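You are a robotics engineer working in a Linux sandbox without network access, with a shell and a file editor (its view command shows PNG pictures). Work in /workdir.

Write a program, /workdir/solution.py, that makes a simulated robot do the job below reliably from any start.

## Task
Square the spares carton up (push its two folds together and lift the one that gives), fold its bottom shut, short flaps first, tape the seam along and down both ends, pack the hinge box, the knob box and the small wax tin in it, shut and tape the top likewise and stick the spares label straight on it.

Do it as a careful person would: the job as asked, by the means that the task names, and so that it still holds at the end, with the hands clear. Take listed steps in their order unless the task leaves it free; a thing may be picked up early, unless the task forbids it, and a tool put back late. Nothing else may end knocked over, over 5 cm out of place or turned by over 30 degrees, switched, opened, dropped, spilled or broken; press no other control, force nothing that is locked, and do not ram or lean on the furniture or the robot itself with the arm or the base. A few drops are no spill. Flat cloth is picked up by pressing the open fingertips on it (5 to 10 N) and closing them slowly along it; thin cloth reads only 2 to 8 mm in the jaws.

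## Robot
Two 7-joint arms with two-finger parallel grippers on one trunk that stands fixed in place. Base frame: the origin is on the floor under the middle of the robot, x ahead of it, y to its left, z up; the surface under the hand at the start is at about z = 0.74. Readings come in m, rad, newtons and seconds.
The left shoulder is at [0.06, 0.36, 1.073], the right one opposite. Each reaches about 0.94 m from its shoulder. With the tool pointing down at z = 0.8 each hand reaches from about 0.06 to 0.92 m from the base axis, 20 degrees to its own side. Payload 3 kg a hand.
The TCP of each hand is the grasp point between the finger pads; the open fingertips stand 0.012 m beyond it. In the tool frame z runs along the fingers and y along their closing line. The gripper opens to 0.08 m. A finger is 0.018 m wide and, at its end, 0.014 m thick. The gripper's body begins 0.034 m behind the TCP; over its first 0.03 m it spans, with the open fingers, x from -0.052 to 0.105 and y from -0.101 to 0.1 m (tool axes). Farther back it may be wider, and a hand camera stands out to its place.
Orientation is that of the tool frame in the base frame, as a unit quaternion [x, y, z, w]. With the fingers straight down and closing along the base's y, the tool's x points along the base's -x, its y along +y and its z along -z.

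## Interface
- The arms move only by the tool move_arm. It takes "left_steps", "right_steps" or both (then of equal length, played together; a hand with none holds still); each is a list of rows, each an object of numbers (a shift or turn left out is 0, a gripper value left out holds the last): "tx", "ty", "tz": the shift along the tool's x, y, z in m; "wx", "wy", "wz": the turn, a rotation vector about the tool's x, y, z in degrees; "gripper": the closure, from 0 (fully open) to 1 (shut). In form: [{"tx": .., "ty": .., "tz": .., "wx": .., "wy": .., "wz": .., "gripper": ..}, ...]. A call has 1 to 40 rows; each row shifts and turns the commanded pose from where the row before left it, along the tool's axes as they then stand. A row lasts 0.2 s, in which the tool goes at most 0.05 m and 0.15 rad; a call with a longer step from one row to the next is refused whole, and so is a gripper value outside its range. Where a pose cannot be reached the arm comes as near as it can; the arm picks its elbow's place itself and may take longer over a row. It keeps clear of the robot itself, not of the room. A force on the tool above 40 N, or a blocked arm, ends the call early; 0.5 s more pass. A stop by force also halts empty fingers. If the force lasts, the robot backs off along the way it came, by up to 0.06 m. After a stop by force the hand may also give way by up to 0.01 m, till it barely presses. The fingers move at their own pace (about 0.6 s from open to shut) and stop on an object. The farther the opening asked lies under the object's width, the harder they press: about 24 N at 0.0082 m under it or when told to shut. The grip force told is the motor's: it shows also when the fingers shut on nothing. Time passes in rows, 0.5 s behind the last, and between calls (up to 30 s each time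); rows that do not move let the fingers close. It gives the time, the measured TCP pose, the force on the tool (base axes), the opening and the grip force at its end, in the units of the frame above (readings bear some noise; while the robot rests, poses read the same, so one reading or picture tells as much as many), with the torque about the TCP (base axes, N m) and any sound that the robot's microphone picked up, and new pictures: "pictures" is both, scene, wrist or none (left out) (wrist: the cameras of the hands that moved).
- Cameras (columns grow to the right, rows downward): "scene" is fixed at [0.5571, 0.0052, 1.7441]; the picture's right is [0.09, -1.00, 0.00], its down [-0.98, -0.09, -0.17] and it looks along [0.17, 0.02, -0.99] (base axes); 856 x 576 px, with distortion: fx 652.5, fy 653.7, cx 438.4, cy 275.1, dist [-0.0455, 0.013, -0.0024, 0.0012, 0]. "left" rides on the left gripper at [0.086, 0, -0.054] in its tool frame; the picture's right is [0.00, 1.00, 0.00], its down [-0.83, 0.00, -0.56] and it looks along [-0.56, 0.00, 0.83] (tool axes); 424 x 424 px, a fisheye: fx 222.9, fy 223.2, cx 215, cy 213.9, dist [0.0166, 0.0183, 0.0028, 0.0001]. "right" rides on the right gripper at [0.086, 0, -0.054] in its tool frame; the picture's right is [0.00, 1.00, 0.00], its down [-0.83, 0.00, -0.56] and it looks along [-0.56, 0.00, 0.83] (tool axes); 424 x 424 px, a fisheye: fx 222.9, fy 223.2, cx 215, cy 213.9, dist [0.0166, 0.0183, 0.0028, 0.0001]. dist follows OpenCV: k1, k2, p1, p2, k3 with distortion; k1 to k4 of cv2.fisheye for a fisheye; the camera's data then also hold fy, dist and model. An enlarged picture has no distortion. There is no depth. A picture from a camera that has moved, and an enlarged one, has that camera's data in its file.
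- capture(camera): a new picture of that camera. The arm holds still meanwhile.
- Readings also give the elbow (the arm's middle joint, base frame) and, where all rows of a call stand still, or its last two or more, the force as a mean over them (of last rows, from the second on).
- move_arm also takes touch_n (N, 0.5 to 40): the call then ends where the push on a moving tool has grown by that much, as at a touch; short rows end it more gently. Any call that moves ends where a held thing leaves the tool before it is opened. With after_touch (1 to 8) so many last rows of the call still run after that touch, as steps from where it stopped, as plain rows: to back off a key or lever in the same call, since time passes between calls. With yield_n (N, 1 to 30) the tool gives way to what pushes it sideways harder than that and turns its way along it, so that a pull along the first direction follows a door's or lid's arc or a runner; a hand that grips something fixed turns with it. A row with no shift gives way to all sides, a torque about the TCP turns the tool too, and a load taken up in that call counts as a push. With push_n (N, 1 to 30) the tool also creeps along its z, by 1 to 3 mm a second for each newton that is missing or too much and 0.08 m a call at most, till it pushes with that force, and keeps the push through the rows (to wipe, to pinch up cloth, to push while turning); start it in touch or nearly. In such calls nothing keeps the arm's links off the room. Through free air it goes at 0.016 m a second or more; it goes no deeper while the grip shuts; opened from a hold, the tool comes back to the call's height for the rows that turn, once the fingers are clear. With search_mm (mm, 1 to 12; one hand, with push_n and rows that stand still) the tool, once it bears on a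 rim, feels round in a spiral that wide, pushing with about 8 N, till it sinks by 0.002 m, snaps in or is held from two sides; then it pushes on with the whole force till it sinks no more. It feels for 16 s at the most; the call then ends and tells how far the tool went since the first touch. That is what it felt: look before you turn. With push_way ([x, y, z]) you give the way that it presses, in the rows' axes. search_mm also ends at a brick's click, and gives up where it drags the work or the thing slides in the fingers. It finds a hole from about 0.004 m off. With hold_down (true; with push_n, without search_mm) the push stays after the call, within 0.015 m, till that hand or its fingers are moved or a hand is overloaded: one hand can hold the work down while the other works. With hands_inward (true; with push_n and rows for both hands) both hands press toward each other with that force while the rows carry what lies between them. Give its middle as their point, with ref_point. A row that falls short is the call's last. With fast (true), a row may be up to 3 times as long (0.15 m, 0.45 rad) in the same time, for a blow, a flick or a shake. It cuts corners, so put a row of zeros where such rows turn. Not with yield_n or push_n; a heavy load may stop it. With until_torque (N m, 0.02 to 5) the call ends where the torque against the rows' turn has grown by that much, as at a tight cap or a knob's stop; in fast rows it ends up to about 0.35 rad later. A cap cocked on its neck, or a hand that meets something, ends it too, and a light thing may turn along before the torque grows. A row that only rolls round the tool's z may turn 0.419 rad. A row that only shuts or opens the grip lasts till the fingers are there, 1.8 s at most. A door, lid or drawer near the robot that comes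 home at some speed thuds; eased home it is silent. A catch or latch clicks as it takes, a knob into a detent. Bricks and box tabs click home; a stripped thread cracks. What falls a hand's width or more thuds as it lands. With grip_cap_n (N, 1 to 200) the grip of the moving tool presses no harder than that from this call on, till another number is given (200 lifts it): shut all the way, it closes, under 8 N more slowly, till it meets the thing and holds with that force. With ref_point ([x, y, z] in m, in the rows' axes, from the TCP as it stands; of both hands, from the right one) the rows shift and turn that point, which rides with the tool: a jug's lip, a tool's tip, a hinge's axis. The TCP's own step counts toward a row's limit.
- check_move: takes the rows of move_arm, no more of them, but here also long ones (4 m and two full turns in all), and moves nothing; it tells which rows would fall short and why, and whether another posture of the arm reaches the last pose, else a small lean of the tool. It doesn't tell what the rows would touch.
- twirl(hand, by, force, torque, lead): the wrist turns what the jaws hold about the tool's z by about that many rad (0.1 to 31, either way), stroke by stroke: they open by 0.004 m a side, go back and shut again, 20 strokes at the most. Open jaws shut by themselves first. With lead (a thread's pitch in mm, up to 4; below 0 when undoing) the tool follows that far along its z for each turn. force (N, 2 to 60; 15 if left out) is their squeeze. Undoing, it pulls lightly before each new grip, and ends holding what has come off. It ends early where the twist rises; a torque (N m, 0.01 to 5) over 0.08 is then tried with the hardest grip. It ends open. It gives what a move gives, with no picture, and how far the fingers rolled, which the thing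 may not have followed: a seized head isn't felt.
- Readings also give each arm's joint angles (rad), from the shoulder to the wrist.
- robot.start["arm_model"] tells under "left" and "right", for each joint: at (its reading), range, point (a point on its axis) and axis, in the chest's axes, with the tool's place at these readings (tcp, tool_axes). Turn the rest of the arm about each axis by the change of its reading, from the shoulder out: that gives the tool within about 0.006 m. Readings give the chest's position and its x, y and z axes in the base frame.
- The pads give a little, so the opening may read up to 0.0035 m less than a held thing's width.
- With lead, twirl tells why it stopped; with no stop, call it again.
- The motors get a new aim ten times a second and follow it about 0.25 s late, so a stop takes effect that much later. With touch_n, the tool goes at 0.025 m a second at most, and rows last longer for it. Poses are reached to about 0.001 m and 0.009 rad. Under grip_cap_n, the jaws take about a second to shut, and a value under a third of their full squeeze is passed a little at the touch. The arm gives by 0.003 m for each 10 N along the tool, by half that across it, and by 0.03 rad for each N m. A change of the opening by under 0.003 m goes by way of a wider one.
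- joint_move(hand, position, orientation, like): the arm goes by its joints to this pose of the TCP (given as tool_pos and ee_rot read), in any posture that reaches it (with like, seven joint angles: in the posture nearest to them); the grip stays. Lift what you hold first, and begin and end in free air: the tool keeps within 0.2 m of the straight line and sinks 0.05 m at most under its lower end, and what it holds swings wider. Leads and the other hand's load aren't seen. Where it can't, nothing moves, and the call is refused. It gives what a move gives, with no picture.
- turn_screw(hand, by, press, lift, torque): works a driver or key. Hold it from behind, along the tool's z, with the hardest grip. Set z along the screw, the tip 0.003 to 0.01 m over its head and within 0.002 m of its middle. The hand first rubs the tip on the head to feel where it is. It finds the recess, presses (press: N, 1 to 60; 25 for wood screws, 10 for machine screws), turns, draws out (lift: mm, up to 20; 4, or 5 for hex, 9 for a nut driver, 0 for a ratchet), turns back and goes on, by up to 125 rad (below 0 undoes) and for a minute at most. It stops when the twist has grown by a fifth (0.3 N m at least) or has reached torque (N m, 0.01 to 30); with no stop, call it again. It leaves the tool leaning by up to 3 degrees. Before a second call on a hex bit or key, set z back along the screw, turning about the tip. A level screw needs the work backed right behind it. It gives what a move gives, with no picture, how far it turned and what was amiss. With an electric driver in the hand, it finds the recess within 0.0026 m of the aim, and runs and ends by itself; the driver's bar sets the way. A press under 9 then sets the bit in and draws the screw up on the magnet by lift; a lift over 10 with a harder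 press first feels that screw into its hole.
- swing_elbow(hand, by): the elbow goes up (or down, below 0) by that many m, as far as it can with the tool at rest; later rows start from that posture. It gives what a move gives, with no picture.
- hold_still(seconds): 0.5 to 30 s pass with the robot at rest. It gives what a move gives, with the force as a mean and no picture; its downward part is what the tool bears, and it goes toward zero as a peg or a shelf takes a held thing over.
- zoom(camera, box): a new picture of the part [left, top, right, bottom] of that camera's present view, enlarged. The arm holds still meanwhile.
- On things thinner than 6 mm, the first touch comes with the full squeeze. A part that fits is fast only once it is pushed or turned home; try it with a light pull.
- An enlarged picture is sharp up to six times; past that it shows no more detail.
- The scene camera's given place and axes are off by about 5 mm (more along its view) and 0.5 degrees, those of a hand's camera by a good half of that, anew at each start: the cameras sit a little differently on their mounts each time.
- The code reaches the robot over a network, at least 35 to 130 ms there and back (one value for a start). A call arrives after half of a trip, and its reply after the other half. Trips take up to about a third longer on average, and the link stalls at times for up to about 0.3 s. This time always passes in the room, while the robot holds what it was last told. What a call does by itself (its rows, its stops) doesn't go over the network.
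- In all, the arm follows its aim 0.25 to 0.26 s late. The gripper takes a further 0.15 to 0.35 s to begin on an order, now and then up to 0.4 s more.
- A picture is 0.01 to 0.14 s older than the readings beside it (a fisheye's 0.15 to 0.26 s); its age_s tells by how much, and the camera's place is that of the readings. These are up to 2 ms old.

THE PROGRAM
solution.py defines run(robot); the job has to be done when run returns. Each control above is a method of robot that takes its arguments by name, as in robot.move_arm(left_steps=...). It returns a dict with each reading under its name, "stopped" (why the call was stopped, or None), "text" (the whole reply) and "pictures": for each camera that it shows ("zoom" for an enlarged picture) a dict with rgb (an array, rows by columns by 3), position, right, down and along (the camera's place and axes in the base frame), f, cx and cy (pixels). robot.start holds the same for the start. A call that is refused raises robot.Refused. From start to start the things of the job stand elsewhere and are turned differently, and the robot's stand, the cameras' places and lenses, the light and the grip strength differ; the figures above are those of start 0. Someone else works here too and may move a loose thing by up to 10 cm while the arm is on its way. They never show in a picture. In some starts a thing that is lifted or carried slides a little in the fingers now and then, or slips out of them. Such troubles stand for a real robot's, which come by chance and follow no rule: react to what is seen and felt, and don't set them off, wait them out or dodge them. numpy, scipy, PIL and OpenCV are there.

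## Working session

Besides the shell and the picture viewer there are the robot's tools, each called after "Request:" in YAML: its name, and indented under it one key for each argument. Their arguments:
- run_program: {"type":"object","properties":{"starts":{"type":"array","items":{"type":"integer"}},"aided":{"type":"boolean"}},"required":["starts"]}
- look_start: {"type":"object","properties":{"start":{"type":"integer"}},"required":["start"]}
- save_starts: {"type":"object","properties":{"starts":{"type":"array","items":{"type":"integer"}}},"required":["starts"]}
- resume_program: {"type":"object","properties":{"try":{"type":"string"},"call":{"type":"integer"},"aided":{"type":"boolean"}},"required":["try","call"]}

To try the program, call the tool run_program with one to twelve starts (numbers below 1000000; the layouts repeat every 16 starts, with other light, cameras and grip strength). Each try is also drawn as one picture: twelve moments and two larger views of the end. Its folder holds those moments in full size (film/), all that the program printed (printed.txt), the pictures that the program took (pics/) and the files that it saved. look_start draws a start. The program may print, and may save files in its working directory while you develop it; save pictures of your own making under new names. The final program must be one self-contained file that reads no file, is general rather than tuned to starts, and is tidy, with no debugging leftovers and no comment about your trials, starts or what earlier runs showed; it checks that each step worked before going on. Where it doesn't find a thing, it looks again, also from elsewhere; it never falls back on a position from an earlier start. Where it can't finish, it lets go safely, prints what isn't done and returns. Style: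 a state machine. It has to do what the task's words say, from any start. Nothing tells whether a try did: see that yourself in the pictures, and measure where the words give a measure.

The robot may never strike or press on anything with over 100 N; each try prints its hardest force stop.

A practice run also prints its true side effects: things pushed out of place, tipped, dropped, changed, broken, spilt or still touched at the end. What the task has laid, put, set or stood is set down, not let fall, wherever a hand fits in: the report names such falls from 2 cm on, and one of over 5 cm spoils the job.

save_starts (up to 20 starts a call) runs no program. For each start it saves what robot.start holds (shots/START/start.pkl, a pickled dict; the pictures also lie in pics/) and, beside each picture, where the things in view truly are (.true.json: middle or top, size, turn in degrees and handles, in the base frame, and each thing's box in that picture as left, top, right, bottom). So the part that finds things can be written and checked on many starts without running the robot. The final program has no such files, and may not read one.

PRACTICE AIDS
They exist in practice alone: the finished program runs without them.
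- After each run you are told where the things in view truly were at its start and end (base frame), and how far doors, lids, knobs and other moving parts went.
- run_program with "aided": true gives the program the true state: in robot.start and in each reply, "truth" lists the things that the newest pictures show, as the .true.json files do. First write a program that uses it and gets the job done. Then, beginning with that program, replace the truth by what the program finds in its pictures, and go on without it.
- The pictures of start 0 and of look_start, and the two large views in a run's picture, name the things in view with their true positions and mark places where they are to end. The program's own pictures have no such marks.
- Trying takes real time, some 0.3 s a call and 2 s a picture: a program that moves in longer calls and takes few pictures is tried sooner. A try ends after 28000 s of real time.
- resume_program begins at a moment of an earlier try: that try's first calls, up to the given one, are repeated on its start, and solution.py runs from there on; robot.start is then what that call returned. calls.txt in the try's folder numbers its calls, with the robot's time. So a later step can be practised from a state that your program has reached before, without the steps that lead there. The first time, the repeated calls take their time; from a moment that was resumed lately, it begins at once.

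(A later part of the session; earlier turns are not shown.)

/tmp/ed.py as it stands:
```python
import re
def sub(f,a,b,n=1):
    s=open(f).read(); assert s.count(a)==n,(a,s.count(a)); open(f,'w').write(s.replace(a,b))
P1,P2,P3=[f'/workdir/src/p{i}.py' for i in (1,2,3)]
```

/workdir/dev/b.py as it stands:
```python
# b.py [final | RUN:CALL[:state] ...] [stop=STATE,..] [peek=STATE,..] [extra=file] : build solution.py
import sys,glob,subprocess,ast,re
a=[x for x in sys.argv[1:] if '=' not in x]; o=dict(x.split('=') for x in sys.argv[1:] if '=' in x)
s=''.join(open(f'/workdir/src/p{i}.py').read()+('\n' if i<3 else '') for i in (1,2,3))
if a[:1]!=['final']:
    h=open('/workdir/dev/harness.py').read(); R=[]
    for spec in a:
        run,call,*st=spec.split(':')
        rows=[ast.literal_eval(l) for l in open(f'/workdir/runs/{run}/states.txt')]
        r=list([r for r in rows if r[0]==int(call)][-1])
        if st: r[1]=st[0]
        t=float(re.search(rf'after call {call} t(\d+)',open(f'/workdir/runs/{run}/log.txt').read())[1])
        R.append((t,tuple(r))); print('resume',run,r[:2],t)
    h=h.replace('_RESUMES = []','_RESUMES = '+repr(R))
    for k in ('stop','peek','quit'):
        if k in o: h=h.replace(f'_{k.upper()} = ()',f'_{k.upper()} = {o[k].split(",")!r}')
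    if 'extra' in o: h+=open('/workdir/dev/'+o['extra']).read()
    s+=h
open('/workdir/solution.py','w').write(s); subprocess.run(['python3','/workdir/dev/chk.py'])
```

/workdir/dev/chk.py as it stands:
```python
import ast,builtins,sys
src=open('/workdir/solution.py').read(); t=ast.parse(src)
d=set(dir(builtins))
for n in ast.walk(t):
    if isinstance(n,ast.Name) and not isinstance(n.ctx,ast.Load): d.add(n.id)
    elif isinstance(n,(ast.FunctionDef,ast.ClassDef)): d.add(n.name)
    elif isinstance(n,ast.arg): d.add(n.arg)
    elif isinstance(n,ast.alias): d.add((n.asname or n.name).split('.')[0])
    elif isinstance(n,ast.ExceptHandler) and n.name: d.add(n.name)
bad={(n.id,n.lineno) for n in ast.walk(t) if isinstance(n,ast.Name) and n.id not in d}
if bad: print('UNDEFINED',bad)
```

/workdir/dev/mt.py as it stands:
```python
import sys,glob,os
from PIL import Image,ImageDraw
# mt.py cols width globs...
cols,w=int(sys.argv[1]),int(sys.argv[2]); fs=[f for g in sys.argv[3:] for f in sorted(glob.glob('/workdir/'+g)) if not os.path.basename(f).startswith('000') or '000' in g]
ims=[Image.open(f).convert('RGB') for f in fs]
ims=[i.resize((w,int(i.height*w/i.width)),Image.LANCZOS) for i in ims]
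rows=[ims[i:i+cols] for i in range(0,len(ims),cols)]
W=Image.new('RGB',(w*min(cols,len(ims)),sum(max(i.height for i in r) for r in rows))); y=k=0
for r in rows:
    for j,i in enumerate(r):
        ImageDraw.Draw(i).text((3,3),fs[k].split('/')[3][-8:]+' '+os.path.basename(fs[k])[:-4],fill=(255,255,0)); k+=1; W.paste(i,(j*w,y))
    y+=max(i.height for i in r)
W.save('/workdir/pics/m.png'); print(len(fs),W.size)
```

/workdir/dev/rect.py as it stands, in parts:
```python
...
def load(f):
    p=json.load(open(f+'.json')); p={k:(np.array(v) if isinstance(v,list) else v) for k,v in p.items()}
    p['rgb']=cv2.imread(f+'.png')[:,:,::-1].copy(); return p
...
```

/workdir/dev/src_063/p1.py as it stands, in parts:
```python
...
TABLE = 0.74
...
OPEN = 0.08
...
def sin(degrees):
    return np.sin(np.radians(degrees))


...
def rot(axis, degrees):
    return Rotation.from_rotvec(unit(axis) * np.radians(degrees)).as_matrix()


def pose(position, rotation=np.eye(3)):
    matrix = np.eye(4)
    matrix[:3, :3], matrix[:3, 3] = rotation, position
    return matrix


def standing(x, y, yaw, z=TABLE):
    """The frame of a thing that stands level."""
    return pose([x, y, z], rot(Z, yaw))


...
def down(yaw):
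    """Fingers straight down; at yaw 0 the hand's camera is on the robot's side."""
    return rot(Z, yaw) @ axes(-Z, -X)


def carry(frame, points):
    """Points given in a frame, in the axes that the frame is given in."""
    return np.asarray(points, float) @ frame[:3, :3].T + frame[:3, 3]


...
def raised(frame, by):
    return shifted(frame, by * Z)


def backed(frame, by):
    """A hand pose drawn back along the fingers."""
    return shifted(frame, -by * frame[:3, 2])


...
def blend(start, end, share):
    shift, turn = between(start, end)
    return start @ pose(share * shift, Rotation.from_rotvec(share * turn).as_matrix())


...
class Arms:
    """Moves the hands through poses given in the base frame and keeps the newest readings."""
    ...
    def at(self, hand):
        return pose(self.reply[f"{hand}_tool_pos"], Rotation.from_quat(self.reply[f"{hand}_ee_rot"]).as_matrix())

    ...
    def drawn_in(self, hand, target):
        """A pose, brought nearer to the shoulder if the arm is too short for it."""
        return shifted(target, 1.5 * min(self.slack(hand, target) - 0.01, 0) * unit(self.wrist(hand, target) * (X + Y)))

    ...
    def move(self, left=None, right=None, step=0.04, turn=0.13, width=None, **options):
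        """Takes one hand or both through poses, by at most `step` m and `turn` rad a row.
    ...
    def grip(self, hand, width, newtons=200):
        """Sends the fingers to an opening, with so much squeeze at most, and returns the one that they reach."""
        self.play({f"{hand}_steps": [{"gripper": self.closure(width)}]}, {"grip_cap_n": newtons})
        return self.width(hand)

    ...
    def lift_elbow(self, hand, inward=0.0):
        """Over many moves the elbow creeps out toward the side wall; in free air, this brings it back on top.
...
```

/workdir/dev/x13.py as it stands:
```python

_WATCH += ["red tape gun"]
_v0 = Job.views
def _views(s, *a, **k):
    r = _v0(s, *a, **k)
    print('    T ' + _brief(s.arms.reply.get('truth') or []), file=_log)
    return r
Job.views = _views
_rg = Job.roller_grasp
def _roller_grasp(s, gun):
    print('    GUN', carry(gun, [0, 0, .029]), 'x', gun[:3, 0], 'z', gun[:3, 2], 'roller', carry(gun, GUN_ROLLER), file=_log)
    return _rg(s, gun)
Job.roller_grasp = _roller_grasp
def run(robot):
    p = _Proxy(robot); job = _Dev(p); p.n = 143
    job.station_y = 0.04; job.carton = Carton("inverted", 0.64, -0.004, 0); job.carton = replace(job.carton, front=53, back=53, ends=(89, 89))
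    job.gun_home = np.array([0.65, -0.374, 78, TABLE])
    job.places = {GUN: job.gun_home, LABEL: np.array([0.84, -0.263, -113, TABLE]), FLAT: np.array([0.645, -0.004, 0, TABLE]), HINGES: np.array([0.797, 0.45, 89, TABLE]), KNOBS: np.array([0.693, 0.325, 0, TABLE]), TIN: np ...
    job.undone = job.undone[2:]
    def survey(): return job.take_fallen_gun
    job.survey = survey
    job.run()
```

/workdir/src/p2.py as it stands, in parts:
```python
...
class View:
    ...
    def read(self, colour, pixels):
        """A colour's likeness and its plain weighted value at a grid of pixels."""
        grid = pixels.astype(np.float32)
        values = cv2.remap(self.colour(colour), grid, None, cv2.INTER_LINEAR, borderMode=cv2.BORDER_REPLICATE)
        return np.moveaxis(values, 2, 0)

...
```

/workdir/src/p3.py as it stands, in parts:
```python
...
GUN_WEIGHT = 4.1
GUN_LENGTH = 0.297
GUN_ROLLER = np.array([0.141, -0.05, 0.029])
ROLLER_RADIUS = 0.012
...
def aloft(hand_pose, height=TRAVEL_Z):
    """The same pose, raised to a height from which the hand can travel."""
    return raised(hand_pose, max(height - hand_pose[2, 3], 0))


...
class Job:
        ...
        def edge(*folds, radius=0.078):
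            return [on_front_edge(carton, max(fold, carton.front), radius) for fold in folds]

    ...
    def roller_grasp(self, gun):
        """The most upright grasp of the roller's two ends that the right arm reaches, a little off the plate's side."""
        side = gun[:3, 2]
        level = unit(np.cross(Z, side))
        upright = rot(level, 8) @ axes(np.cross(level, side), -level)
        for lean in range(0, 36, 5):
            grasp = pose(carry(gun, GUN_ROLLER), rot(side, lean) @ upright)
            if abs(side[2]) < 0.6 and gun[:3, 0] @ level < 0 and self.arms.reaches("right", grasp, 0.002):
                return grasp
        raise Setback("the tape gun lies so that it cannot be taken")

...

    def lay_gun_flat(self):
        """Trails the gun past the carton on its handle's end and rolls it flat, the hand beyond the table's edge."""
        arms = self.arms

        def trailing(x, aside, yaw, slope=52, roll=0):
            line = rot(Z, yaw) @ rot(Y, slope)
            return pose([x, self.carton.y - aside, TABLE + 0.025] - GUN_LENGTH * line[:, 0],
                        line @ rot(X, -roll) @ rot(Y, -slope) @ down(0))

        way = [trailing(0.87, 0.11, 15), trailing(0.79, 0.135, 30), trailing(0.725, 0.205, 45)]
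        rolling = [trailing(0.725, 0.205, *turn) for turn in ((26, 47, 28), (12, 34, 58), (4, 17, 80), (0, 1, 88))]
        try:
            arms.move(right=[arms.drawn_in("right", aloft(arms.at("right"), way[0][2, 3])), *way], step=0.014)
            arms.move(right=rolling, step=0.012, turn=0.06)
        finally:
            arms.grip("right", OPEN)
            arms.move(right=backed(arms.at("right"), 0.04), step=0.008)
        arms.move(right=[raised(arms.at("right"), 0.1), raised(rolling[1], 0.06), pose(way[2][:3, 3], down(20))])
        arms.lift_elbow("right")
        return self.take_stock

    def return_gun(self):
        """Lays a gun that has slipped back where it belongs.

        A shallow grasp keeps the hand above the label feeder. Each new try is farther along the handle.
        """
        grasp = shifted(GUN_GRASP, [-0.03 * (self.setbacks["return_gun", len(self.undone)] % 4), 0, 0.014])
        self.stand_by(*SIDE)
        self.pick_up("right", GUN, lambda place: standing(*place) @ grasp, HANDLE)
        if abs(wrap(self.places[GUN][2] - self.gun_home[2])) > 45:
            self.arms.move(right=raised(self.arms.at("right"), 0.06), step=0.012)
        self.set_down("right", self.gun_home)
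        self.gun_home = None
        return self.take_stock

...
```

```bash
cd /workdir; grep -v "fit " runs/066_start325/log.txt | sed -n '/STATE lay/,$p' | grep -v "views:\|rest:" | sed 's/T .*gun/T gun/' | cut -c1-230;  python3 - <<'E'
import pickle
for n,t,d in pickle.load(open('/workdir/runs/066_start325/joints.pkl','rb')):
  if 158<n<168: print(n,d['right_joint angles'],d['right_elbow'],d['right_moment'])
E
python3 dev/mt.py 3 460 'runs/066_start325/pics/*scene.png'
```

```text
STATE lay_gun_flat after call 158 t352 inverted
  159 t360 lay_gun_flat:1458<logged:1858 R[ 0.607 -0.302  0.998] f[-0.2  0.  -3.5] w55.5
    T gun[ 0.657 -0.281  0.852] y-147 t84
  160 t362 lay_gun_flat:1458<logged:1858 R[ 0.594 -0.337  0.998] f[-0.2 -0.8 -3.2] w55.5
    T gun[ 0.643 -0.311  0.852] y-142 t84
  161 t367 lay_gun_flat:1459<logged:1858 R[ 0.448 -0.231  0.861] f[-0.1  0.4 -0.6] w2.0 STOP row 25 (right hand): the held thing left the tool; the commanded pose is now the measured
    T gun[ 0.558 -0.259  0.769] y-136 t0
  162 t369 grip:239<lay_gun_flat:1461<logged:1858 R[ 0.447 -0.232  0.862] f[ 0.3 -0.3 -0.4] w79.6
    T gun[ 0.558 -0.259  0.769] y-136 t0
  163 t371 lay_gun_flat:1462<logged:1858 R[ 0.434 -0.195  0.874] f[-0.3  0.1 -0.6] w79.6
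    T gun[ 0.558 -0.259  0.769] y-136 t0
SETBACK lay_gun_flat: Setback('the arm stopped in row 25 (right hand): the held thing left the tool; the commanded pose is now the measured one')
  164 t374 let_go:818 R[ 0.436 -0.196  1.07 ] f[-0.4 -0.6  0.2] w79.6
    T gun[ 0.558 -0.259  0.769] y-136 t0
  165 t375 let_go:818 L[0.551 0.37  1.101] f[0.5 0.2 0.1] w31.4
    T gun[ 0.558 -0.259  0.769] y-136 t0
STATE take_stock after call 165 t375 inverted
    T gun[ 0.558 -0.259  0.769] y-136 t0
STATE return_gun after call 167 t379 inverted
  168 t382 stand_by:1090<return_gun:1473<logged:1858 L[0.551 0.369 1.101] f[ 0.  -0.4 -0.3] w31.4 R[ 0.55  -0.291  1.1  ] f[-0.1  0.3 -0.5] w79.6
  169 t383 lift_elbow:256<stand_by:1094<return_gun:1473 JM [ 0.2 -0.2 -0.   2.2 -0.   1.1 -0.7] -> [ 0.2 -0.2 -0.   2.2  0.   1.1 -0.7]
    T gun[ 0.558 -0.259  0.769] y-136 t0
  172 t393 pick_up:950<return_gun:1474<logged:1858 R[ 0.568 -0.225  0.83 ] f[0.2 0.5 0.3] w43.8
  173 t396 pick_up:951<return_gun:1474<logged:1858 R[ 0.57  -0.226  0.783] f[ 0.7 -0.4 -0.9] w43.8
  174 t397 grip:239<pick_up:953<return_gun:1474 R[ 0.569 -0.225  0.784] f[-1.  -0.7  0.9] w22.1 g31
  175 t400 pick_up:958<return_gun:1474<logged:1858 R[ 0.568 -0.225  0.843] f[ 0.4 -0.5 -0.2] w0.2 STOP row 7 (right hand): the held thing left the tool; the commanded pose is now the measured 
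SETBACK return_gun: Setback('the arm stopped in row 7 (right hand): the held thing left the tool; the commanded pose is now the measured one')
  176 t403 let_go:818 R[ 0.567 -0.226  1.071] f[ 0.2 -1.1  0.3] w0.2
  177 t404 let_go:818 L[0.551 0.369 1.101] f[ 0.2 -0.1  0.1] w31.4
159 [0.197, 0.089, -0.093, 2.157, 0.009, 0.895, -0.6] [0.1683, -0.3449, 1.3781] [0.02, 0.04, -0.01]
160 [0.161, 0.047, -0.119, 2.21, 0.009, 0.883, -0.744] [0.1571, -0.3525, 1.3843] [0.05, 0.06, 0.02]
161 [0.527, 0.408, 0.223, 2.374, -1.14, 1.492, 1.014] [0.2255, -0.2443, 1.3314] [-0.02, -0.01, -0.02]
162 [0.527, 0.407, 0.223, 2.374, -1.138, 1.492, 1.012] [0.2255, -0.2443, 1.3314] [0.02, -0.02, -0.01]
163 [0.572, 0.408, 0.264, 2.327, -1.066, 1.553, 0.997] [0.2146, -0.2342, 1.3319] [-0.02, 0.01, 0.03]
164 [0.565, -0.052, 0.302, 2.358, -0.977, 1.712, 0.611] [0.0998, -0.3066, 1.39] [0.03, 0.01, 0.0]
165 [0.565, -0.051, 0.302, 2.358, -0.979, 1.712, 0.611] [0.0998, -0.3066, 1.39] [0.01, -0.04, 0.0]
166 [0.332, -0.108, -0.136, 2.103, -0.068, 0.948, 0.229] [0.107, -0.3549, 1.3948] [0.01, 0.03, 0.04]
167 [0.332, -0.108, -0.136, 2.105, -0.07, 0.948, 0.23] [0.107, -0.3549, 1.3948] [0.04, -0.01, 0.0]
7 (1380, 927)
```

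View /workdir/pics/m.png

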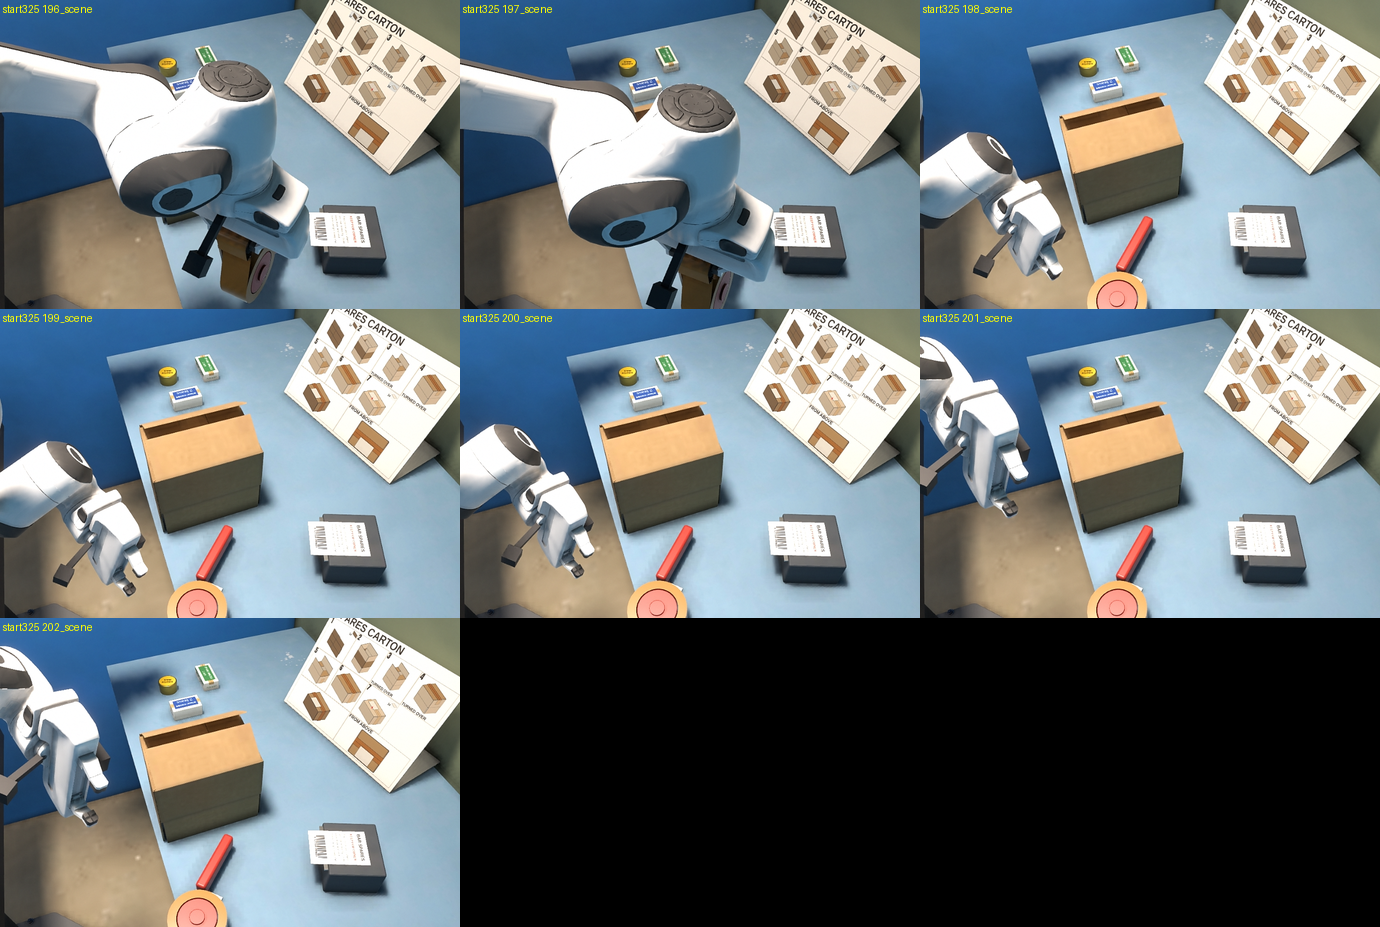

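```bash
cd /workdir; cat > /tmp/e.py <<'E'
exec(open('/tmp/ed.py').read())
sub(P3,"grasp = pose(carry(gun, GUN_ROLLER), rot(side, lean) @ upright)","grasp = pose(carry(gun, GUN_ROLLER + [-0.003, 0.005, 0]), rot(side, lean) @ upright)")
E
python3 /tmp/e.py; cp dev/x13.py dev/x14.py; cat >> dev/x14.py <<'E'
_play = Arms.play
def play(s, steps, options):
    if s.robot.state != 'lay_gun_flat': return _play(s, steps, options)
    rows = steps['right_steps']
    for k in range(0, len(rows), 7):
        try: _play(s, {'right_steps': rows[k:k + 7]}, dict(options, pictures='wrist'))
        finally:
            for t in s.reply.get('truth') or []:
                if 'gun' in t['name']:
                    I = np.linalg.inv(s.at('right')); c, h = carry(I, t['centre']), carry(I, t['handles'][0])
                    u = (c - h)[0] + 1j * (c - h)[2]; u = u / abs(u) * np.exp(-1j * np.arctan2(0.016, 0.094)); r = c[0] + 1j * c[2] + u * (0.141 - 0.05j)
                    print(f"    IN roller x{r.real*1000:.0f} z{r.imag*1000:.0f} pivot {np.degrees(np.angle(u)):.0f} y{c[1]*1000:.0f} {h[1]*1000:.0f} M{s.reply['right_moment']}", file=_log)
    return False
Arms.play = play
E
python3 dev/b.py extra=x14.py stop=hold_shut,fold_back_flap quit=lay,take_f
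```

```text
(no output)
```

Request:
resume_program:
  try: "063_start325"
  call: 143
  aided: true

```text
start 325: the program crashed; ended at 364 s after 22 calls; force stops 0; side effects: none; picture: runs/067_start325/film.png
truly, at the start (base frame, m): hinge box middle [0.897, 0.145, 0.755], turned -113.0 degrees; spares carton inside top [0.647, 0.089, 0.823], turned -83.0 degrees; knob box middle [0.699, 0.306, 0.758], turned 179.0 degrees; small wax tin middle [0.914, 0.37, 0.757], turned 154.0 degrees; spares label middle [0.84, -0.263, 0.815], turned -113.0 degrees; spares carton back bottom flap middle [0.62, -0.076, 0.751], turned to 0.0 degrees (shut 90.0, open 0.0); spares carton right bottom flap middle [0.628, -0.105, 0.745], turned to -0.0 degrees (shut 90.0, open 0.0); spares carton left bottom flap middle [0.601, 0.113, 0.748], turned to 0.0 degrees (shut 90.0, open 0.0); spares carton front bottom flap middle [0.6, 0.083, 0.742], turned to 0.0 degrees (shut 90.0, open 0.0); spares carton left wall middle [0.687, 0.124, 0.748], turned to 2.0 degrees (shut 90.0, open 0.0); spares carton back wall middle [0.711, -0.064, 0.751], turned to 178.0 degrees (shut 90.0, open 0.0); spares carton right wall middle [0.715, -0.094, 0.745], turned to 2.0 degrees (shut 90.0, open 0.0); red tape gun middle [0.65, -0.374, 0.769], turned 78.0 degrees; spares carton left top flap middle [0.774, 0.135, 0.748], turned to 0.0 degrees (shut 90.0, open 0.0); spares carton right top flap middle [0.801, -0.083, 0.745], turned to -0.0 degrees (shut 90.0, open 0.0); spares carton back top flap middle [0.802, -0.053, 0.751], turned to 0.0 degrees (shut 90.0, open 0.0)
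truly, at the end (base frame, m): spares carton middle [0.64, -0.082, 0.871], turned 1.0 degrees; hinge box middle [0.797, 0.45, 0.755], turned -91.0 degrees; spares carton inside top [0.638, 0.0, 0.916], turned 1.0 degrees; knob box middle [0.693, 0.325, 0.758], turned -180.0 degrees; small wax tin middle [0.671, 0.448, 0.757], turned 162.0 degrees; spares label middle [0.84, -0.263, 0.815], turned -113.0 degrees; spares carton front bottom flap middle [0.639, -0.049, 0.947], turned to 53.0 degrees (shut 90.0, open 0.0); spares carton right bottom flap middle [0.712, 0.003, 0.919], turned to 88.9 degrees (shut 90.0, open 0.0); spares carton right wall middle [0.753, 0.003, 0.871], turned to 87.6 degrees (shut 90.0, open 0.0); spares carton back bottom flap middle [0.643, 0.05, 0.947], turned to 53.1 degrees (shut 90.0, open 0.0); spares carton left bottom flap middle [0.57, -0.003, 0.919], turned to 88.9 degrees (shut 90.0, open 0.0); red tape gun middle [0.754, -0.181, 0.767], turned -136.0 degrees; spares carton front top flap middle [0.64, -0.081, 0.78], turned to 0.9 degrees (shut 90.0, open 0.0); spares carton back wall middle [0.642, 0.082, 0.871], turned to 92.4 degrees (shut 90.0, open 0.0); spares carton left wall middle [0.529, -0.002, 0.871], turned to 87.6 degrees (shut 90.0, open 0.0); spares carton right top flap middle [0.752, 0.003, 0.784], turned to 0.9 degrees (shut 90.0, open 0.0)
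truly, parts that move: spares carton back bottom flap turns from 90 (shut) to 0 (open) degrees: 0 at the start, 0 to 53.1 on the way, 53.1 at the end; spares carton right bottom flap turns from 90 (shut) to 0 (open) degrees: -0 at the start, -0 to 88.9 on the way, 88.9 at the end; spares carton left bottom flap turns from 90 (shut) to 0 (open) degrees: 0 at the start, 0 to 88.9 on the way, 88.9 at the end; spares carton front bottom flap turns from 90 (shut) to 0 (open) degrees: 0 at the start, 0 to 53.1 on the way, 53 at the end; spares carton left wall turns from 90 (shut) to 0 (open) degrees: 2 at the start, 2 to 87.6 on the way, 87.6 at the end; spares carton back wall turns from 90 (shut) to 0 (open) degrees: 178 at the start, 92.4 to 178 on the way, 92.4 at the end; spares carton right wall turns from 90 (shut) to 0 (open) degrees: 2 at the start, 2 to 87.6 on the way, 87.6 at the end; spares carton left top flap turns from 90 (shut) to 0 (open) degrees: 0 at the start, -1.3 to 0 on the way, -1.3 at the end
lay_gun_flat: the arm stopped in row 5 (right hand): the held thing left the tool; the commanded pose is now the measured one
Traceback (most recent call last):
  File "solution.py", line 788, in step
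    return state() if self.visits[stage] <= self.MOST_VISITS else None
           ~~~~~^^
  File "solution.py", line 1858, in logged
    return state()
  File "solution.py", line 1458, in lay_gun_flat
    arms.move(right=[arms.drawn_in("right", aloft(arms.at("right"), way[0][2, 3])), *way], step=0.014)
    ~~~~~~~~~^^^^^^^^^^^^^^^^^^^^^^^^^^^^^^^^^^^^^^^^^^^^^^^^^^^^^^^^^^^^^^^^^^^^^^^^^^^^^^^^^^^^^^^^^
  File "solution.py", line 195, in move
    if self.play(steps, options):
       ~~~~~~~~~^^^^^^^^^^^^^^^^
  File "solution.py", line 1916, in play
    try: _play(s, {'right_steps': rows[k:k + 7]}, dict(options, pictures='wrist'))
         ~~~~~^^^^^^^^^^^^^^^^^^^^^^^^^^^^^^^^^^^^^^^^^^^^^^^^^^^^^^^^^^^^^^^^^^^^
  File "solution.py", line 220, in play
    raise Setback(f"the arm {stopped}")
<run_path>.Setback: the arm stopped in row 5 (right hand): the held thing left the tool; the commanded pose is now the measured one

During handling of the above exception, another exception occurred:

Traceback (most recent call last):
  File "solution.py", line 1910, in run
    job.run()
    ~~~~~~~^^
  File "solution.py", line 780, in run
    state = self.step(state)
  File "solution.py", line 1864, in step
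    return Job.step(s, logged)
           ~~~~~~~~^^^^^^^^^^^
  File "solution.py", line 792, in step
    self.let_go()
    ~~~~~~~~~~~^^
  File "solution.py", line 818, in let_go
    self.arms.move(**{hand: self.arms.drawn_in(hand, aloft(self.arms.at(hand)))}, step=0.02)
    ~~~~~~~~~~~~~~^^^^^^^^^^^^^^^^^^^^^^^^^^^^^^^^^^^^^^^^^^^^^^^^^^^^^^^^^^^^^^^^^^^^^^^^^^
  File "solution.py", line 195, in move
    if self.play(steps, options):
       ~~~~~~~~~^^^^^^^^^^^^^^^^
  File "solution.py", line 1914, in play
    rows = steps['right_steps']
           ~~~~~^^^^^^^^^^^^^^^
KeyError: 'right_steps'
```

```bash
cd /workdir; grep -v "fit " runs/067_start325/log.txt | sed -n '/STATE lay/,$p' | grep -v "views:\|rest:" | sed 's/T .*gun/T gun/; s/<logged:[0-9]*//' | cut -c1-150
```

```text
STATE lay_gun_flat after call 158 t351 inverted
  159 t353 lay_gun_flat:1458 R[ 0.871 -0.139  0.886] f[-2.6 -0.2 -3.9] w55.8
    IN roller x6 z2 pivot -7 y-7 -11 M[-0.11, 0.12, 0.12]
  160 t355 lay_gun_flat:1458 R[ 0.868 -0.138  0.985] f[-2.1 -1.  -2.7] w55.8
    IN roller x10 z3 pivot -31 y-13 -21 M[0.01, 0.13, 0.18]
  161 t358 lay_gun_flat:1458 R[ 0.786 -0.15   0.999] f[-0.3 -0.5 -1.5] w54.6
    IN roller x14 z6 pivot -59 y-1 -6 M[-0.05, -0.24, 0.0]
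  162 t359 lay_gun_flat:1458 R[ 0.74  -0.154  1.   ] f[-0.6 -0.6 -0.3] w2.1 STOP row 5 (right hand): the held thing left the tool; the commanded pose 
    IN roller x134 z140 pivot -18 y-38 -12 M[0.03, -0.05, -0.02]
  163 t360 grip:239<lay_gun_flat:1461 R[ 0.74  -0.153  1.   ] f[-0.5 -0.1 -0.3] w80.0
    IN roller x133 z138 pivot -19 y-39 -13 M[-0.02, 0.01, 0.03]
  164 t362 lay_gun_flat:1462 R[ 0.737 -0.156  1.04 ] f[-0.2  0.5  0.3] w80.0
    IN roller x133 z178 pivot -19 y-39 -13 M[0.01, -0.03, 0.0]
SETBACK lay_gun_flat: Setback('the arm stopped in row 5 (right hand): the held thing left the tool; the commanded pose is now the measured one')
  165 t364 let_go:818 R[ 0.736 -0.155  1.07 ] f[-0.3  0.   0.6] w80.0
    IN roller x134 z208 pivot -19 y-41 -15 M[0.04, 0.03, -0.01]
```

```bash
cd /workdir; cat > /tmp/e.py <<'E'
exec(open('/tmp/ed.py').read())
sub(P3,"GUN_ROLLER + [-0.003, 0.005, 0]","GUN_ROLLER + 0.003 * X")
s=open(P3).read(); a=s.index('        def trailing'); b=s.index('    def return_gun')
s=s[:a]+'''        def trailing(x, aside, yaw, slope=39, roll=0):
            line = rot(Z, yaw) @ rot(Y, slope)
            return pose([x, self.carton.y - aside, TABLE + 0.012 + 0.015 * sin(roll)] - GUN_LENGTH * line[:, 0],
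                        line @ rot(X, -roll) @ rot(Y, -27) @ down(0))

        way = [trailing(0.96, 0.115, 8), trailing(0.86, 0.13, 10), trailing(0.76, 0.17, 20)]
        rolling = [trailing(0.76, 0.17, *turn) for turn in ((14, 34, 30), (10, 24, 58), (8, 12, 78), (8, 1, 88))]
        lifted = arms.drawn_in("right", aloft(blend(arms.at("right"), way[0], 0.4), way[0][2, 3]))
        try:
            arms.move(right=[lifted, *way], step=0.014)
            arms.move(right=rolling, step=0.012, turn=0.06)
        finally:
            arms.grip("right", OPEN)
            arms.move(right=backed(arms.at("right"), 0.035), step=0.008)
        arms.move(right=[raised(arms.at("right"), 0.1), raised(rolling[1], 0.08), raised(way[-1], 0.08)])
        arms.lift_elbow("right")
        return self.take_stock

'''+s[b:]
open(P3,'w').write(s)
E
python3 /tmp/e.py; sed -i "s/if s.robot.state != 'lay_gun_flat':/if s.robot.state != 'lay_gun_flat' or 'right_steps' not in steps:/" dev/x14.py
python3 dev/b.py extra=x14.py stop=hold_shut,fold_back_flap quit=lay,take_f
```

```text
(no output)
```

Request:
resume_program:
  try: "063_start325"
  call: 143
  aided: true

```text
start 325: the program ran to its end; ended at 372 s after 26 calls; force stops 0; side effects: none; picture: runs/068_start325/film.png
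truly, at the start (base frame, m): hinge box middle [0.897, 0.145, 0.755], turned -113.0 degrees; spares carton inside top [0.647, 0.089, 0.823], turned -83.0 degrees; knob box middle [0.699, 0.306, 0.758], turned 179.0 degrees; small wax tin middle [0.914, 0.37, 0.757], turned 154.0 degrees; spares label middle [0.84, -0.263, 0.815], turned -113.0 degrees; spares carton back bottom flap middle [0.62, -0.076, 0.751], turned to 0.0 degrees (shut 90.0, open 0.0); spares carton right bottom flap middle [0.628, -0.105, 0.745], turned to -0.0 degrees (shut 90.0, open 0.0); spares carton left bottom flap middle [0.601, 0.113, 0.748], turned to 0.0 degrees (shut 90.0, open 0.0); spares carton front bottom flap middle [0.6, 0.083, 0.742], turned to 0.0 degrees (shut 90.0, open 0.0); spares carton left wall middle [0.687, 0.124, 0.748], turned to 2.0 degrees (shut 90.0, open 0.0); spares carton back wall middle [0.711, -0.064, 0.751], turned to 178.0 degrees (shut 90.0, open 0.0); spares carton right wall middle [0.715, -0.094, 0.745], turned to 2.0 degrees (shut 90.0, open 0.0); red tape gun middle [0.65, -0.374, 0.769], turned 78.0 degrees; spares carton left top flap middle [0.774, 0.135, 0.748], turned to 0.0 degrees (shut 90.0, open 0.0); spares carton right top flap middle [0.801, -0.083, 0.745], turned to -0.0 degrees (shut 90.0, open 0.0); spares carton back top flap middle [0.802, -0.053, 0.751], turned to 0.0 degrees (shut 90.0, open 0.0)
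truly, at the end (base frame, m): spares carton middle [0.638, -0.086, 0.871], turned 0.0 degrees; hinge box middle [0.797, 0.45, 0.755], turned -91.0 degrees; knob box middle [0.693, 0.325, 0.758], turned -180.0 degrees; small wax tin middle [0.671, 0.448, 0.757], turned 162.0 degrees; spares label middle [0.84, -0.263, 0.815], turned -113.0 degrees; spares carton front bottom flap middle [0.638, -0.053, 0.947], turned to 53.1 degrees (shut 90.0, open 0.0); spares carton left bottom flap middle [0.57, -0.005, 0.919], turned to 88.8 degrees (shut 90.0, open 0.0); red tape gun middle [0.643, -0.221, 0.789], turned -151.0 degrees; spares carton left wall middle [0.529, -0.003, 0.871], turned to 87.6 degrees (shut 90.0, open 0.0); spares carton back bottom flap middle [0.644, 0.045, 0.947], turned to 53.1 degrees (shut 90.0, open 0.0); spares carton right bottom flap middle [0.712, -0.002, 0.919], turned to 88.9 degrees (shut 90.0, open 0.0); spares carton front top flap middle [0.638, -0.085, 0.78], turned to 1.1 degrees (shut 90.0, open 0.0); spares carton left top flap middle [0.528, -0.003, 0.784], turned to -1.3 degrees (shut 90.0, open 0.0); spares carton right wall middle [0.753, -0.004, 0.871], turned to 87.6 degrees (shut 90.0, open 0.0); spares carton back wall middle [0.645, 0.078, 0.871], turned to 92.4 degrees (shut 90.0, open 0.0); spares carton right top flap middle [0.752, -0.004, 0.784], turned to 0.9 degrees (shut 90.0, open 0.0)
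truly, parts that move: spares carton back bottom flap turns from 90 (shut) to 0 (open) degrees: 0 at the start, 0 to 53.1 on the way, 53.1 at the end; spares carton right bottom flap turns from 90 (shut) to 0 (open) degrees: -0 at the start, -0 to 88.9 on the way, 88.9 at the end; spares carton left bottom flap turns from 90 (shut) to 0 (open) degrees: 0 at the start, 0 to 88.8 on the way, 88.8 at the end; spares carton front bottom flap turns from 90 (shut) to 0 (open) degrees: 0 at the start, 0 to 53.1 on the way, 53.1 at the end; spares carton left wall turns from 90 (shut) to 0 (open) degrees: 2 at the start, 2 to 87.6 on the way, 87.6 at the end; spares carton back wall turns from 90 (shut) to 0 (open) degrees: 178 at the start, 92.4 to 178 on the way, 92.4 at the end; spares carton right wall turns from 90 (shut) to 0 (open) degrees: 2 at the start, 2 to 87.6 on the way, 87.6 at the end; spares carton left top flap turns from 90 (shut) to 0 (open) degrees: 0 at the start, -1.3 to 0 on the way, -1.3 at the end
lay_gun_flat: the arm stopped in row 7 (right hand): the held thing left the tool; the commanded pose is now the measured one
Not done: tape the bottom, pack the carton, fold the top shut, tape the top, stick the label on.
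```

```bash
cd /workdir; grep -v "fit " runs/068_start325/log.txt | sed -n '/STATE lay/,$p' | grep -v "views:\|rest:" | sed 's/T .*gun/T gun/; s/<logged:[0-9]*//' | cut -c1-170 | head -70; python3 - <<'E'
import pickle
for n,t,d in pickle.load(open('/workdir/runs/068_start325/joints.pkl','rb')):
  if 163<n<178: print(n,d['right_joint angles'],d['right_elbow'])
E
```

```text
STATE lay_gun_flat after call 158 t351 inverted
  159 t353 lay_gun_flat:1459 R[ 0.832 -0.143  0.886] f[-1.5 -0.9 -2.3] w55.6
    IN roller x1 z10 pivot -5 y-6 -8 M[-0.08, 0.13, 0.08]
  160 t356 lay_gun_flat:1459 R[ 0.772 -0.147  0.939] f[-0.7  0.1 -0.1] w55.6
    IN roller x1 z12 pivot -27 y-1 -1 M[-0.01, -0.25, 0.0]
  161 t358 lay_gun_flat:1459 R[ 0.676 -0.165  0.938] f[ 0.7  0.3 -3.5] w55.5
    IN roller x0 z14 pivot -17 y0 1 M[0.0, -0.13, 0.01]
  162 t360 lay_gun_flat:1459 R[ 0.593 -0.209  0.938] f[-0.1 -0.8 -2.6] w55.5
    IN roller x0 z14 pivot -17 y1 0 M[0.0, -0.06, 0.05]
  163 t362 lay_gun_flat:1459 R[ 0.542 -0.252  0.938] f[ 0.5  1.1 -2.8] w55.5
    IN roller x-0 z13 pivot -17 y1 1 M[0.01, -0.04, 0.04]
  164 t364 lay_gun_flat:1460 R[ 0.525 -0.236  0.928] f[ 0.2 -0.4 -0.2] w0.0 STOP row 7 (right hand): the held thing left the tool; the commanded pose is now the measured 
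    IN roller x-3 z52 pivot -9 y5 10 M[-0.01, -0.01, 0.01]
  165 t366 grip:239<lay_gun_flat:1462 R[ 0.525 -0.236  0.928] f[ 0.8 -0.3  0. ] w80.0
    IN roller x-3 z52 pivot -9 y5 10 M[0.0, 0.0, -0.02]
  166 t368 lay_gun_flat:1463 R[ 0.525 -0.222  0.961] f[-0.2  0.1  0.3] w80.0
    IN roller x-3 z88 pivot -9 y5 10 M[0.02, -0.01, 0.02]
SETBACK lay_gun_flat: Setback('the arm stopped in row 7 (right hand): the held thing left the tool; the commanded pose is now the measured one')
  167 t370 let_go:818 R[ 0.525 -0.221  1.066] f[-0.8  0.2  0.6] w80.0
    IN roller x-20 z185 pivot -9 y40 44 M[0.01, 0.02, 0.01]
  168 t371 let_go:818 R[ 0.525 -0.222  1.069] f[-1.   0.3 -0.2] w80.0
    IN roller x-21 z188 pivot -9 y41 46 M[-0.01, -0.01, 0.0]
  169 t372 let_go:818 L[0.551 0.371 1.1  ] f[ 0.9 -0.7  0.4] w31.4
164 [0.442, 0.094, -0.079, 2.342, -0.468, 0.895, 0.209] [0.1634, -0.319, 1.3797]
165 [0.442, 0.096, -0.079, 2.342, -0.468, 0.895, 0.209] [0.1634, -0.319, 1.3797]
166 [0.456, 0.047, -0.059, 2.307, -0.436, 0.983, 0.194] [0.1503, -0.3201, 1.3834]
167 [0.457, -0.094, -0.04, 2.187, -0.386, 1.23, 0.099] [0.1111, -0.3406, 1.3963]
168 [0.457, -0.098, -0.038, 2.183, -0.386, 1.237, 0.096] [0.1062, -0.3402, 1.3972]
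169 [0.457, -0.098, -0.038, 2.183, -0.386, 1.237, 0.096] [0.1062, -0.3402, 1.3972]
```

```bash
cd /workdir; cat > /tmp/e.py <<'E'
exec(open('/tmp/ed.py').read())
sub(P3,"GUN_ROLLER + 0.003 * X","GUN_ROLLER")
sub(P3,"GUN_LENGTH = 0.297\n","")
s=open(P3).read(); a=s.index('    def lay_gun_flat'); b=s.index('    def return_gun')
s=s[:a]+'''    def lay_gun_flat(self):
        """Draws the gun round the carton and tips it flat, with the hand beyond the table's edge.

        The roller is too smooth to lift it by, so the roll stays on the table all the way.
        """
        arms = self.arms

        def leading(x, aside, yaw, tip=0):
            rim = standing(x, self.carton.y - aside, yaw) @ pose([0, 0.029, 0], rot(X, -tip))
            return rim @ pose([0, -0.029, 0.111], rot(Y, np.interp(x, (0.55, 0.76), (12, 0))) @ down(0))

        route = ((0.76, 0.195, 30), (0.68, 0.195, 20), (0.6, 0.24, 24), (0.55, 0.32, 40), (0.505, 0.4, 48))
        way = [leading(*spot) for spot in route if spot[0] < arms.at("right")[0, 3]]
        tipping = [leading(0.475, 0.34, 8, tip) for tip in (0, 22, 44, 66, 87)]
        try:
            arms.move(right=way + tipping, step=0.01, turn=0.06)
        finally:
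            arms.grip("right", OPEN)
            arms.move(right=backed(arms.at("right"), 0.04), step=0.008)
        arms.move(right=[raised(arms.at("right"), 0.1), raised(tipping[2], 0.15), raised(tipping[0], 0.18)])
        arms.lift_elbow("right")
        return self.take_stock

'''+s[b:]
open(P3,'w').write(s)
E
python3 /tmp/e.py; sed -i 's/, 7):/, 14):/; s/k + 7/k + 14/' dev/x14.py
python3 dev/b.py extra=x14.py stop=hold_shut,fold_back_flap quit=lay,take_f
```

```text
(no output)
```

Request:
resume_program:
  try: "063_start325"
  call: 143
  aided: true

```text
start 325: the program ran to its end; ended at 428 s after 47 calls; force stops 0; side effects: none; picture: runs/069_start325/film.png
truly, at the start (base frame, m): hinge box middle [0.897, 0.145, 0.755], turned -113.0 degrees; spares carton inside top [0.647, 0.089, 0.823], turned -83.0 degrees; knob box middle [0.699, 0.306, 0.758], turned 179.0 degrees; small wax tin middle [0.914, 0.37, 0.757], turned 154.0 degrees; spares label middle [0.84, -0.263, 0.815], turned -113.0 degrees; spares carton back bottom flap middle [0.62, -0.076, 0.751], turned to 0.0 degrees (shut 90.0, open 0.0); spares carton right bottom flap middle [0.628, -0.105, 0.745], turned to -0.0 degrees (shut 90.0, open 0.0); spares carton left bottom flap middle [0.601, 0.113, 0.748], turned to 0.0 degrees (shut 90.0, open 0.0); spares carton front bottom flap middle [0.6, 0.083, 0.742], turned to 0.0 degrees (shut 90.0, open 0.0); spares carton left wall middle [0.687, 0.124, 0.748], turned to 2.0 degrees (shut 90.0, open 0.0); spares carton back wall middle [0.711, -0.064, 0.751], turned to 178.0 degrees (shut 90.0, open 0.0); spares carton right wall middle [0.715, -0.094, 0.745], turned to 2.0 degrees (shut 90.0, open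 0.0); red tape gun middle [0.65, -0.374, 0.769], turned 78.0 degrees; spares carton left top flap middle [0.774, 0.135, 0.748], turned to 0.0 degrees (shut 90.0, open 0.0); spares carton right top flap middle [0.801, -0.083, 0.745], turned to -0.0 degrees (shut 90.0, open 0.0); spares carton back top flap middle [0.802, -0.053, 0.751], turned to 0.0 degrees (shut 90.0, open 0.0)
truly, at the end (base frame, m): spares carton middle [0.638, -0.086, 0.871], turned 0.0 degrees; hinge box middle [0.797, 0.45, 0.755], turned -91.0 degrees; knob box middle [0.693, 0.325, 0.758], turned -180.0 degrees; small wax tin middle [0.671, 0.448, 0.757], turned 162.0 degrees; spares label middle [0.825, -0.276, 0.815], turned -102.0 degrees; spares carton front bottom flap middle [0.638, -0.053, 0.947], turned to 53.1 degrees (shut 90.0, open 0.0); spares carton back bottom flap middle [0.644, 0.045, 0.947], turned to 53.1 degrees (shut 90.0, open 0.0); spares carton left bottom flap middle [0.57, -0.005, 0.919], turned to 88.8 degrees (shut 90.0, open 0.0); spares carton back wall middle [0.645, 0.078, 0.871], turned to 92.4 degrees (shut 90.0, open 0.0); spares carton right bottom flap middle [0.712, -0.002, 0.919], turned to 88.9 degrees (shut 90.0, open 0.0); spares carton left wall middle [0.529, -0.003, 0.871], turned to 87.6 degrees (shut 90.0, open 0.0); spares carton right wall middle [0.753, -0.004, 0.871], turned to 87.6 degrees (shut 90.0, open 0.0); spares carton back top flap middle [0.645, 0.077, 0.78], turned to 1.4 degrees (shut 90.0, open 0.0); spares carton front top flap middle [0.638, -0.085, 0.78], turned to 1.1 degrees (shut 90.0, open 0.0); spares carton left top flap middle [0.528, -0.003, 0.784], turned to -1.3 degrees (shut 90.0, open 0.0)
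truly, parts that move: spares carton back bottom flap turns from 90 (shut) to 0 (open) degrees: 0 at the start, 0 to 53.1 on the way, 53.1 at the end; spares carton right bottom flap turns from 90 (shut) to 0 (open) degrees: -0 at the start, -0 to 88.9 on the way, 88.9 at the end; spares carton left bottom flap turns from 90 (shut) to 0 (open) degrees: 0 at the start, 0 to 88.8 on the way, 88.8 at the end; spares carton front bottom flap turns from 90 (shut) to 0 (open) degrees: 0 at the start, 0 to 53.1 on the way, 53.1 at the end; spares carton left wall turns from 90 (shut) to 0 (open) degrees: 2 at the start, 2 to 87.6 on the way, 87.6 at the end; spares carton back wall turns from 90 (shut) to 0 (open) degrees: 178 at the start, 92.4 to 178 on the way, 92.4 at the end; spares carton right wall turns from 90 (shut) to 0 (open) degrees: 2 at the start, 2 to 87.6 on the way, 87.6 at the end; spares carton left top flap turns from 90 (shut) to 0 (open) degrees: 0 at the start, -1.3 to 0 on the way, -1.3 at the end
Not done: tape the bottom, pack the carton, fold the top shut, tape the top, stick the label on.
```

```bash
cd /workdir; grep -v "fit " runs/069_start325/log.txt | sed -n '/STATE lay/,$p' | grep -v "views:\|rest:" | sed 's/T .*gun/T gun/; s/<logged:[0-9]*//' | cut -c1-170 | head -70; python3 - <<'E'
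import pickle
for n,t,d in pickle.load(open('/workdir/runs/069_start325/joints.pkl','rb')):
  if 161<n<173: print(n,d['right_joint angles'],d['right_elbow'])
E
```

```text
STATE lay_gun_flat after call 158 t351 inverted
  159 t355 lay_gun_flat:1460 R[ 0.758 -0.198  0.851] f[ 0.2 -0.1 -1. ] w55.8
    IN roller x1 z9 pivot 6 y-7 -9 M[-0.03, 0.08, -0.05]
  160 t358 lay_gun_flat:1460 R[ 0.626 -0.231  0.852] f[1.1 0.1 1.8] w56.0
    IN roller x0 z7 pivot 12 y-6 -9 M[0.08, -0.07, -0.04]
  161 t361 lay_gun_flat:1460 R[ 0.552 -0.32   0.853] f[-1.2  1.4  1.6] w56.0
    IN roller x0 z7 pivot 15 y-4 -6 M[0.17, -0.05, -0.01]
  162 t365 lay_gun_flat:1460 R[ 0.494 -0.382  0.852] f[-0.7 -2.2  3. ] w55.8
    IN roller x-0 z8 pivot 17 y-2 -4 M[0.04, -0.01, -0.02]
  163 t368 lay_gun_flat:1460 R[ 0.469 -0.299  0.854] f[-0.1 -0.7 -1.7] w55.7
    IN roller x-0 z7 pivot 15 y-2 -2 M[-0.07, 0.17, -0.07]
  164 t371 lay_gun_flat:1460 R[ 0.458 -0.23   0.815] f[-1.1  0.3 -2.4] w55.7
    IN roller x-1 z6 pivot 12 y1 2 M[-0.07, 0.22, -0.05]
  165 t373 lay_gun_flat:1460 R[ 0.455 -0.207  0.776] f[-0.8 -0.2 -1.2] w55.7
    IN roller x-1 z7 pivot 12 y1 2 M[0.1, 0.13, -0.06]
  166 t374 grip:239<lay_gun_flat:1462 R[ 0.456 -0.207  0.776] f[0.1 0.3 0.4] w79.7
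    IN roller x1 z6 pivot 12 y3 3 M[0.02, 0.03, -0.02]
  167 t376 lay_gun_flat:1463 R[ 0.458 -0.167  0.777] f[-0.5 -0.4  0.2] w79.7
    IN roller x-0 z47 pivot 12 y2 2 M[-0.01, -0.03, 0.0]
  168 t380 lay_gun_flat:1464 R[ 0.473 -0.334  1.027] f[-0.5 -0.5  0.8] w79.7
    IN roller x-44 z174 pivot 3 y94 110 M[0.01, -0.06, 0.01]
  169 t381 lay_gun_flat:1464 R[ 0.475 -0.345  1.032] f[-0.2 -0.3 -0.2] w79.7
    IN roller x-46 z185 pivot 2 y82 98 M[-0.03, -0.02, 0.03]
  170 t383 lift_elbow:256<lay_gun_flat:1465 JM [ 0.1 -0.3 -0.   2.4 -0.1  1.2  0. ] -> [ 0.1 -0.2 -0.   2.4 -0.   1.2 -0.1]
STATE take_stock after call 170 t383 inverted
    T gun[ 0.601 -0.243  0.769] y-173 t0
STATE return_gun after call 172 t386 inverted
  173 t389 stand_by:1089<return_gun:1474 L[0.55  0.369 1.1  ] f[-0.2 -1.2  0. ] w31.4 R[ 0.55  -0.289  1.099] f[ 0.1 -0.3  0.6] w79.7
    T gun[ 0.601 -0.243  0.769] y-173 t0
  176 t397 pick_up:949<return_gun:1475 R[ 0.63  -0.223  0.833] f[-0.2 -0.1 -0.1] w43.7
  177 t400 pick_up:950<return_gun:1475 R[ 0.63  -0.221  0.782] f[-0.4 -0.5 -0.3] w43.7
  178 t402 grip:239<pick_up:952<return_gun:1475 R[ 0.63  -0.221  0.783] f[0.1 0.8 0.9] w22.0 g31
  179 t404 pick_up:957<return_gun:1475 R[ 0.63  -0.222  0.843] f[ 0.4  0.2 -3.4] w22.0
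  180 t406 return_gun:1477 R[ 0.631 -0.221  0.904] f[-0.1  0.  -4.8] w22.0
  181 t412 set_down:974<return_gun:1478 R[ 0.658 -0.413  0.805] f[-0.2  0.  -4.2] w22.0
  182 t414 feel:264<set_down:975<return_gun:1478 R[ 0.659 -0.412  0.783] f[ 0.5  0.8 -4.2] w22.0 TOUCH 3 (
  183 t415 feel:264<set_down:975<return_gun:1478 R[ 0.659 -0.412  0.783] f[-0.9  1.1 -2.5] w22.0 g31 TOUCH 1 (
  184 t416 grip:239<release:968<set_down:976 R[ 0.659 -0.412  0.783] f[ 0.2 -0.4  0. ] w38.0
  185 t417 set_down:978<return_gun:1478 R[ 0.659 -0.411  0.871] f[ 0.2 -1.3 -0.6] w38.0
STATE take_stock after call 185 t417 inverted
    T gun[ 0.649 -0.377  0.769] y78 t0
    T in[ 0.638 -0.004  0.916] y0 fbf53 bbf53 lbf89 rbf89 lw88
  190 t428 lift_elbow:256<inspect:892<take_stock:1723 JM [ 0.4 -0.3 -0.   2.2  0.3  0.8 -0.8] -> [ 0.5 -0.3 -0.1  2.2  0.4  0.9 -0.9]
162 [0.173, 0.164, -0.19, 2.492, -0.141, 0.674, -0.476] [0.1903, -0.3567, 1.3719]
163 [0.415, 0.164, -0.155, 2.484, -0.464, 0.834, 0.532] [0.1885, -0.3175, 1.3709]
164 [0.778, 0.579, -0.145, 2.142, -0.691, 1.388, 1.093] [0.2386, -0.1992, 1.2933]
165 [0.909, 0.942, -0.171, 1.833, -0.684, 1.724, 1.21] [0.2558, -0.1292, 1.1896]
166 [0.909, 0.942, -0.171, 1.833, -0.684, 1.724, 1.21] [0.2558, -0.1292, 1.1896]
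167 [0.939, 0.991, -0.152, 1.709, -0.651, 1.803, 1.183] [0.251, -0.1171, 1.1797]
168 [0.59, -0.267, -0.471, 2.416, -0.223, 1.178, 0.117] [0.07, -0.3992, 1.3969]
169 [0.581, -0.271, -0.518, 2.396, -0.147, 1.19, 0.024] [0.0694, -0.404, 1.3954]
170 [0.087, -0.232, -0.044, 2.4, -0.024, 1.182, -0.084] [0.0668, -0.3644, 1.3993]
171 [0.127, -0.113, 0.058, 2.11, -0.042, 0.939, 0.211] [0.1039, -0.3461, 1.3954]
172 [0.127, -0.113, 0.058, 2.11, -0.042, 0.939, 0.209] [0.1039, -0.3461, 1.3954]
```

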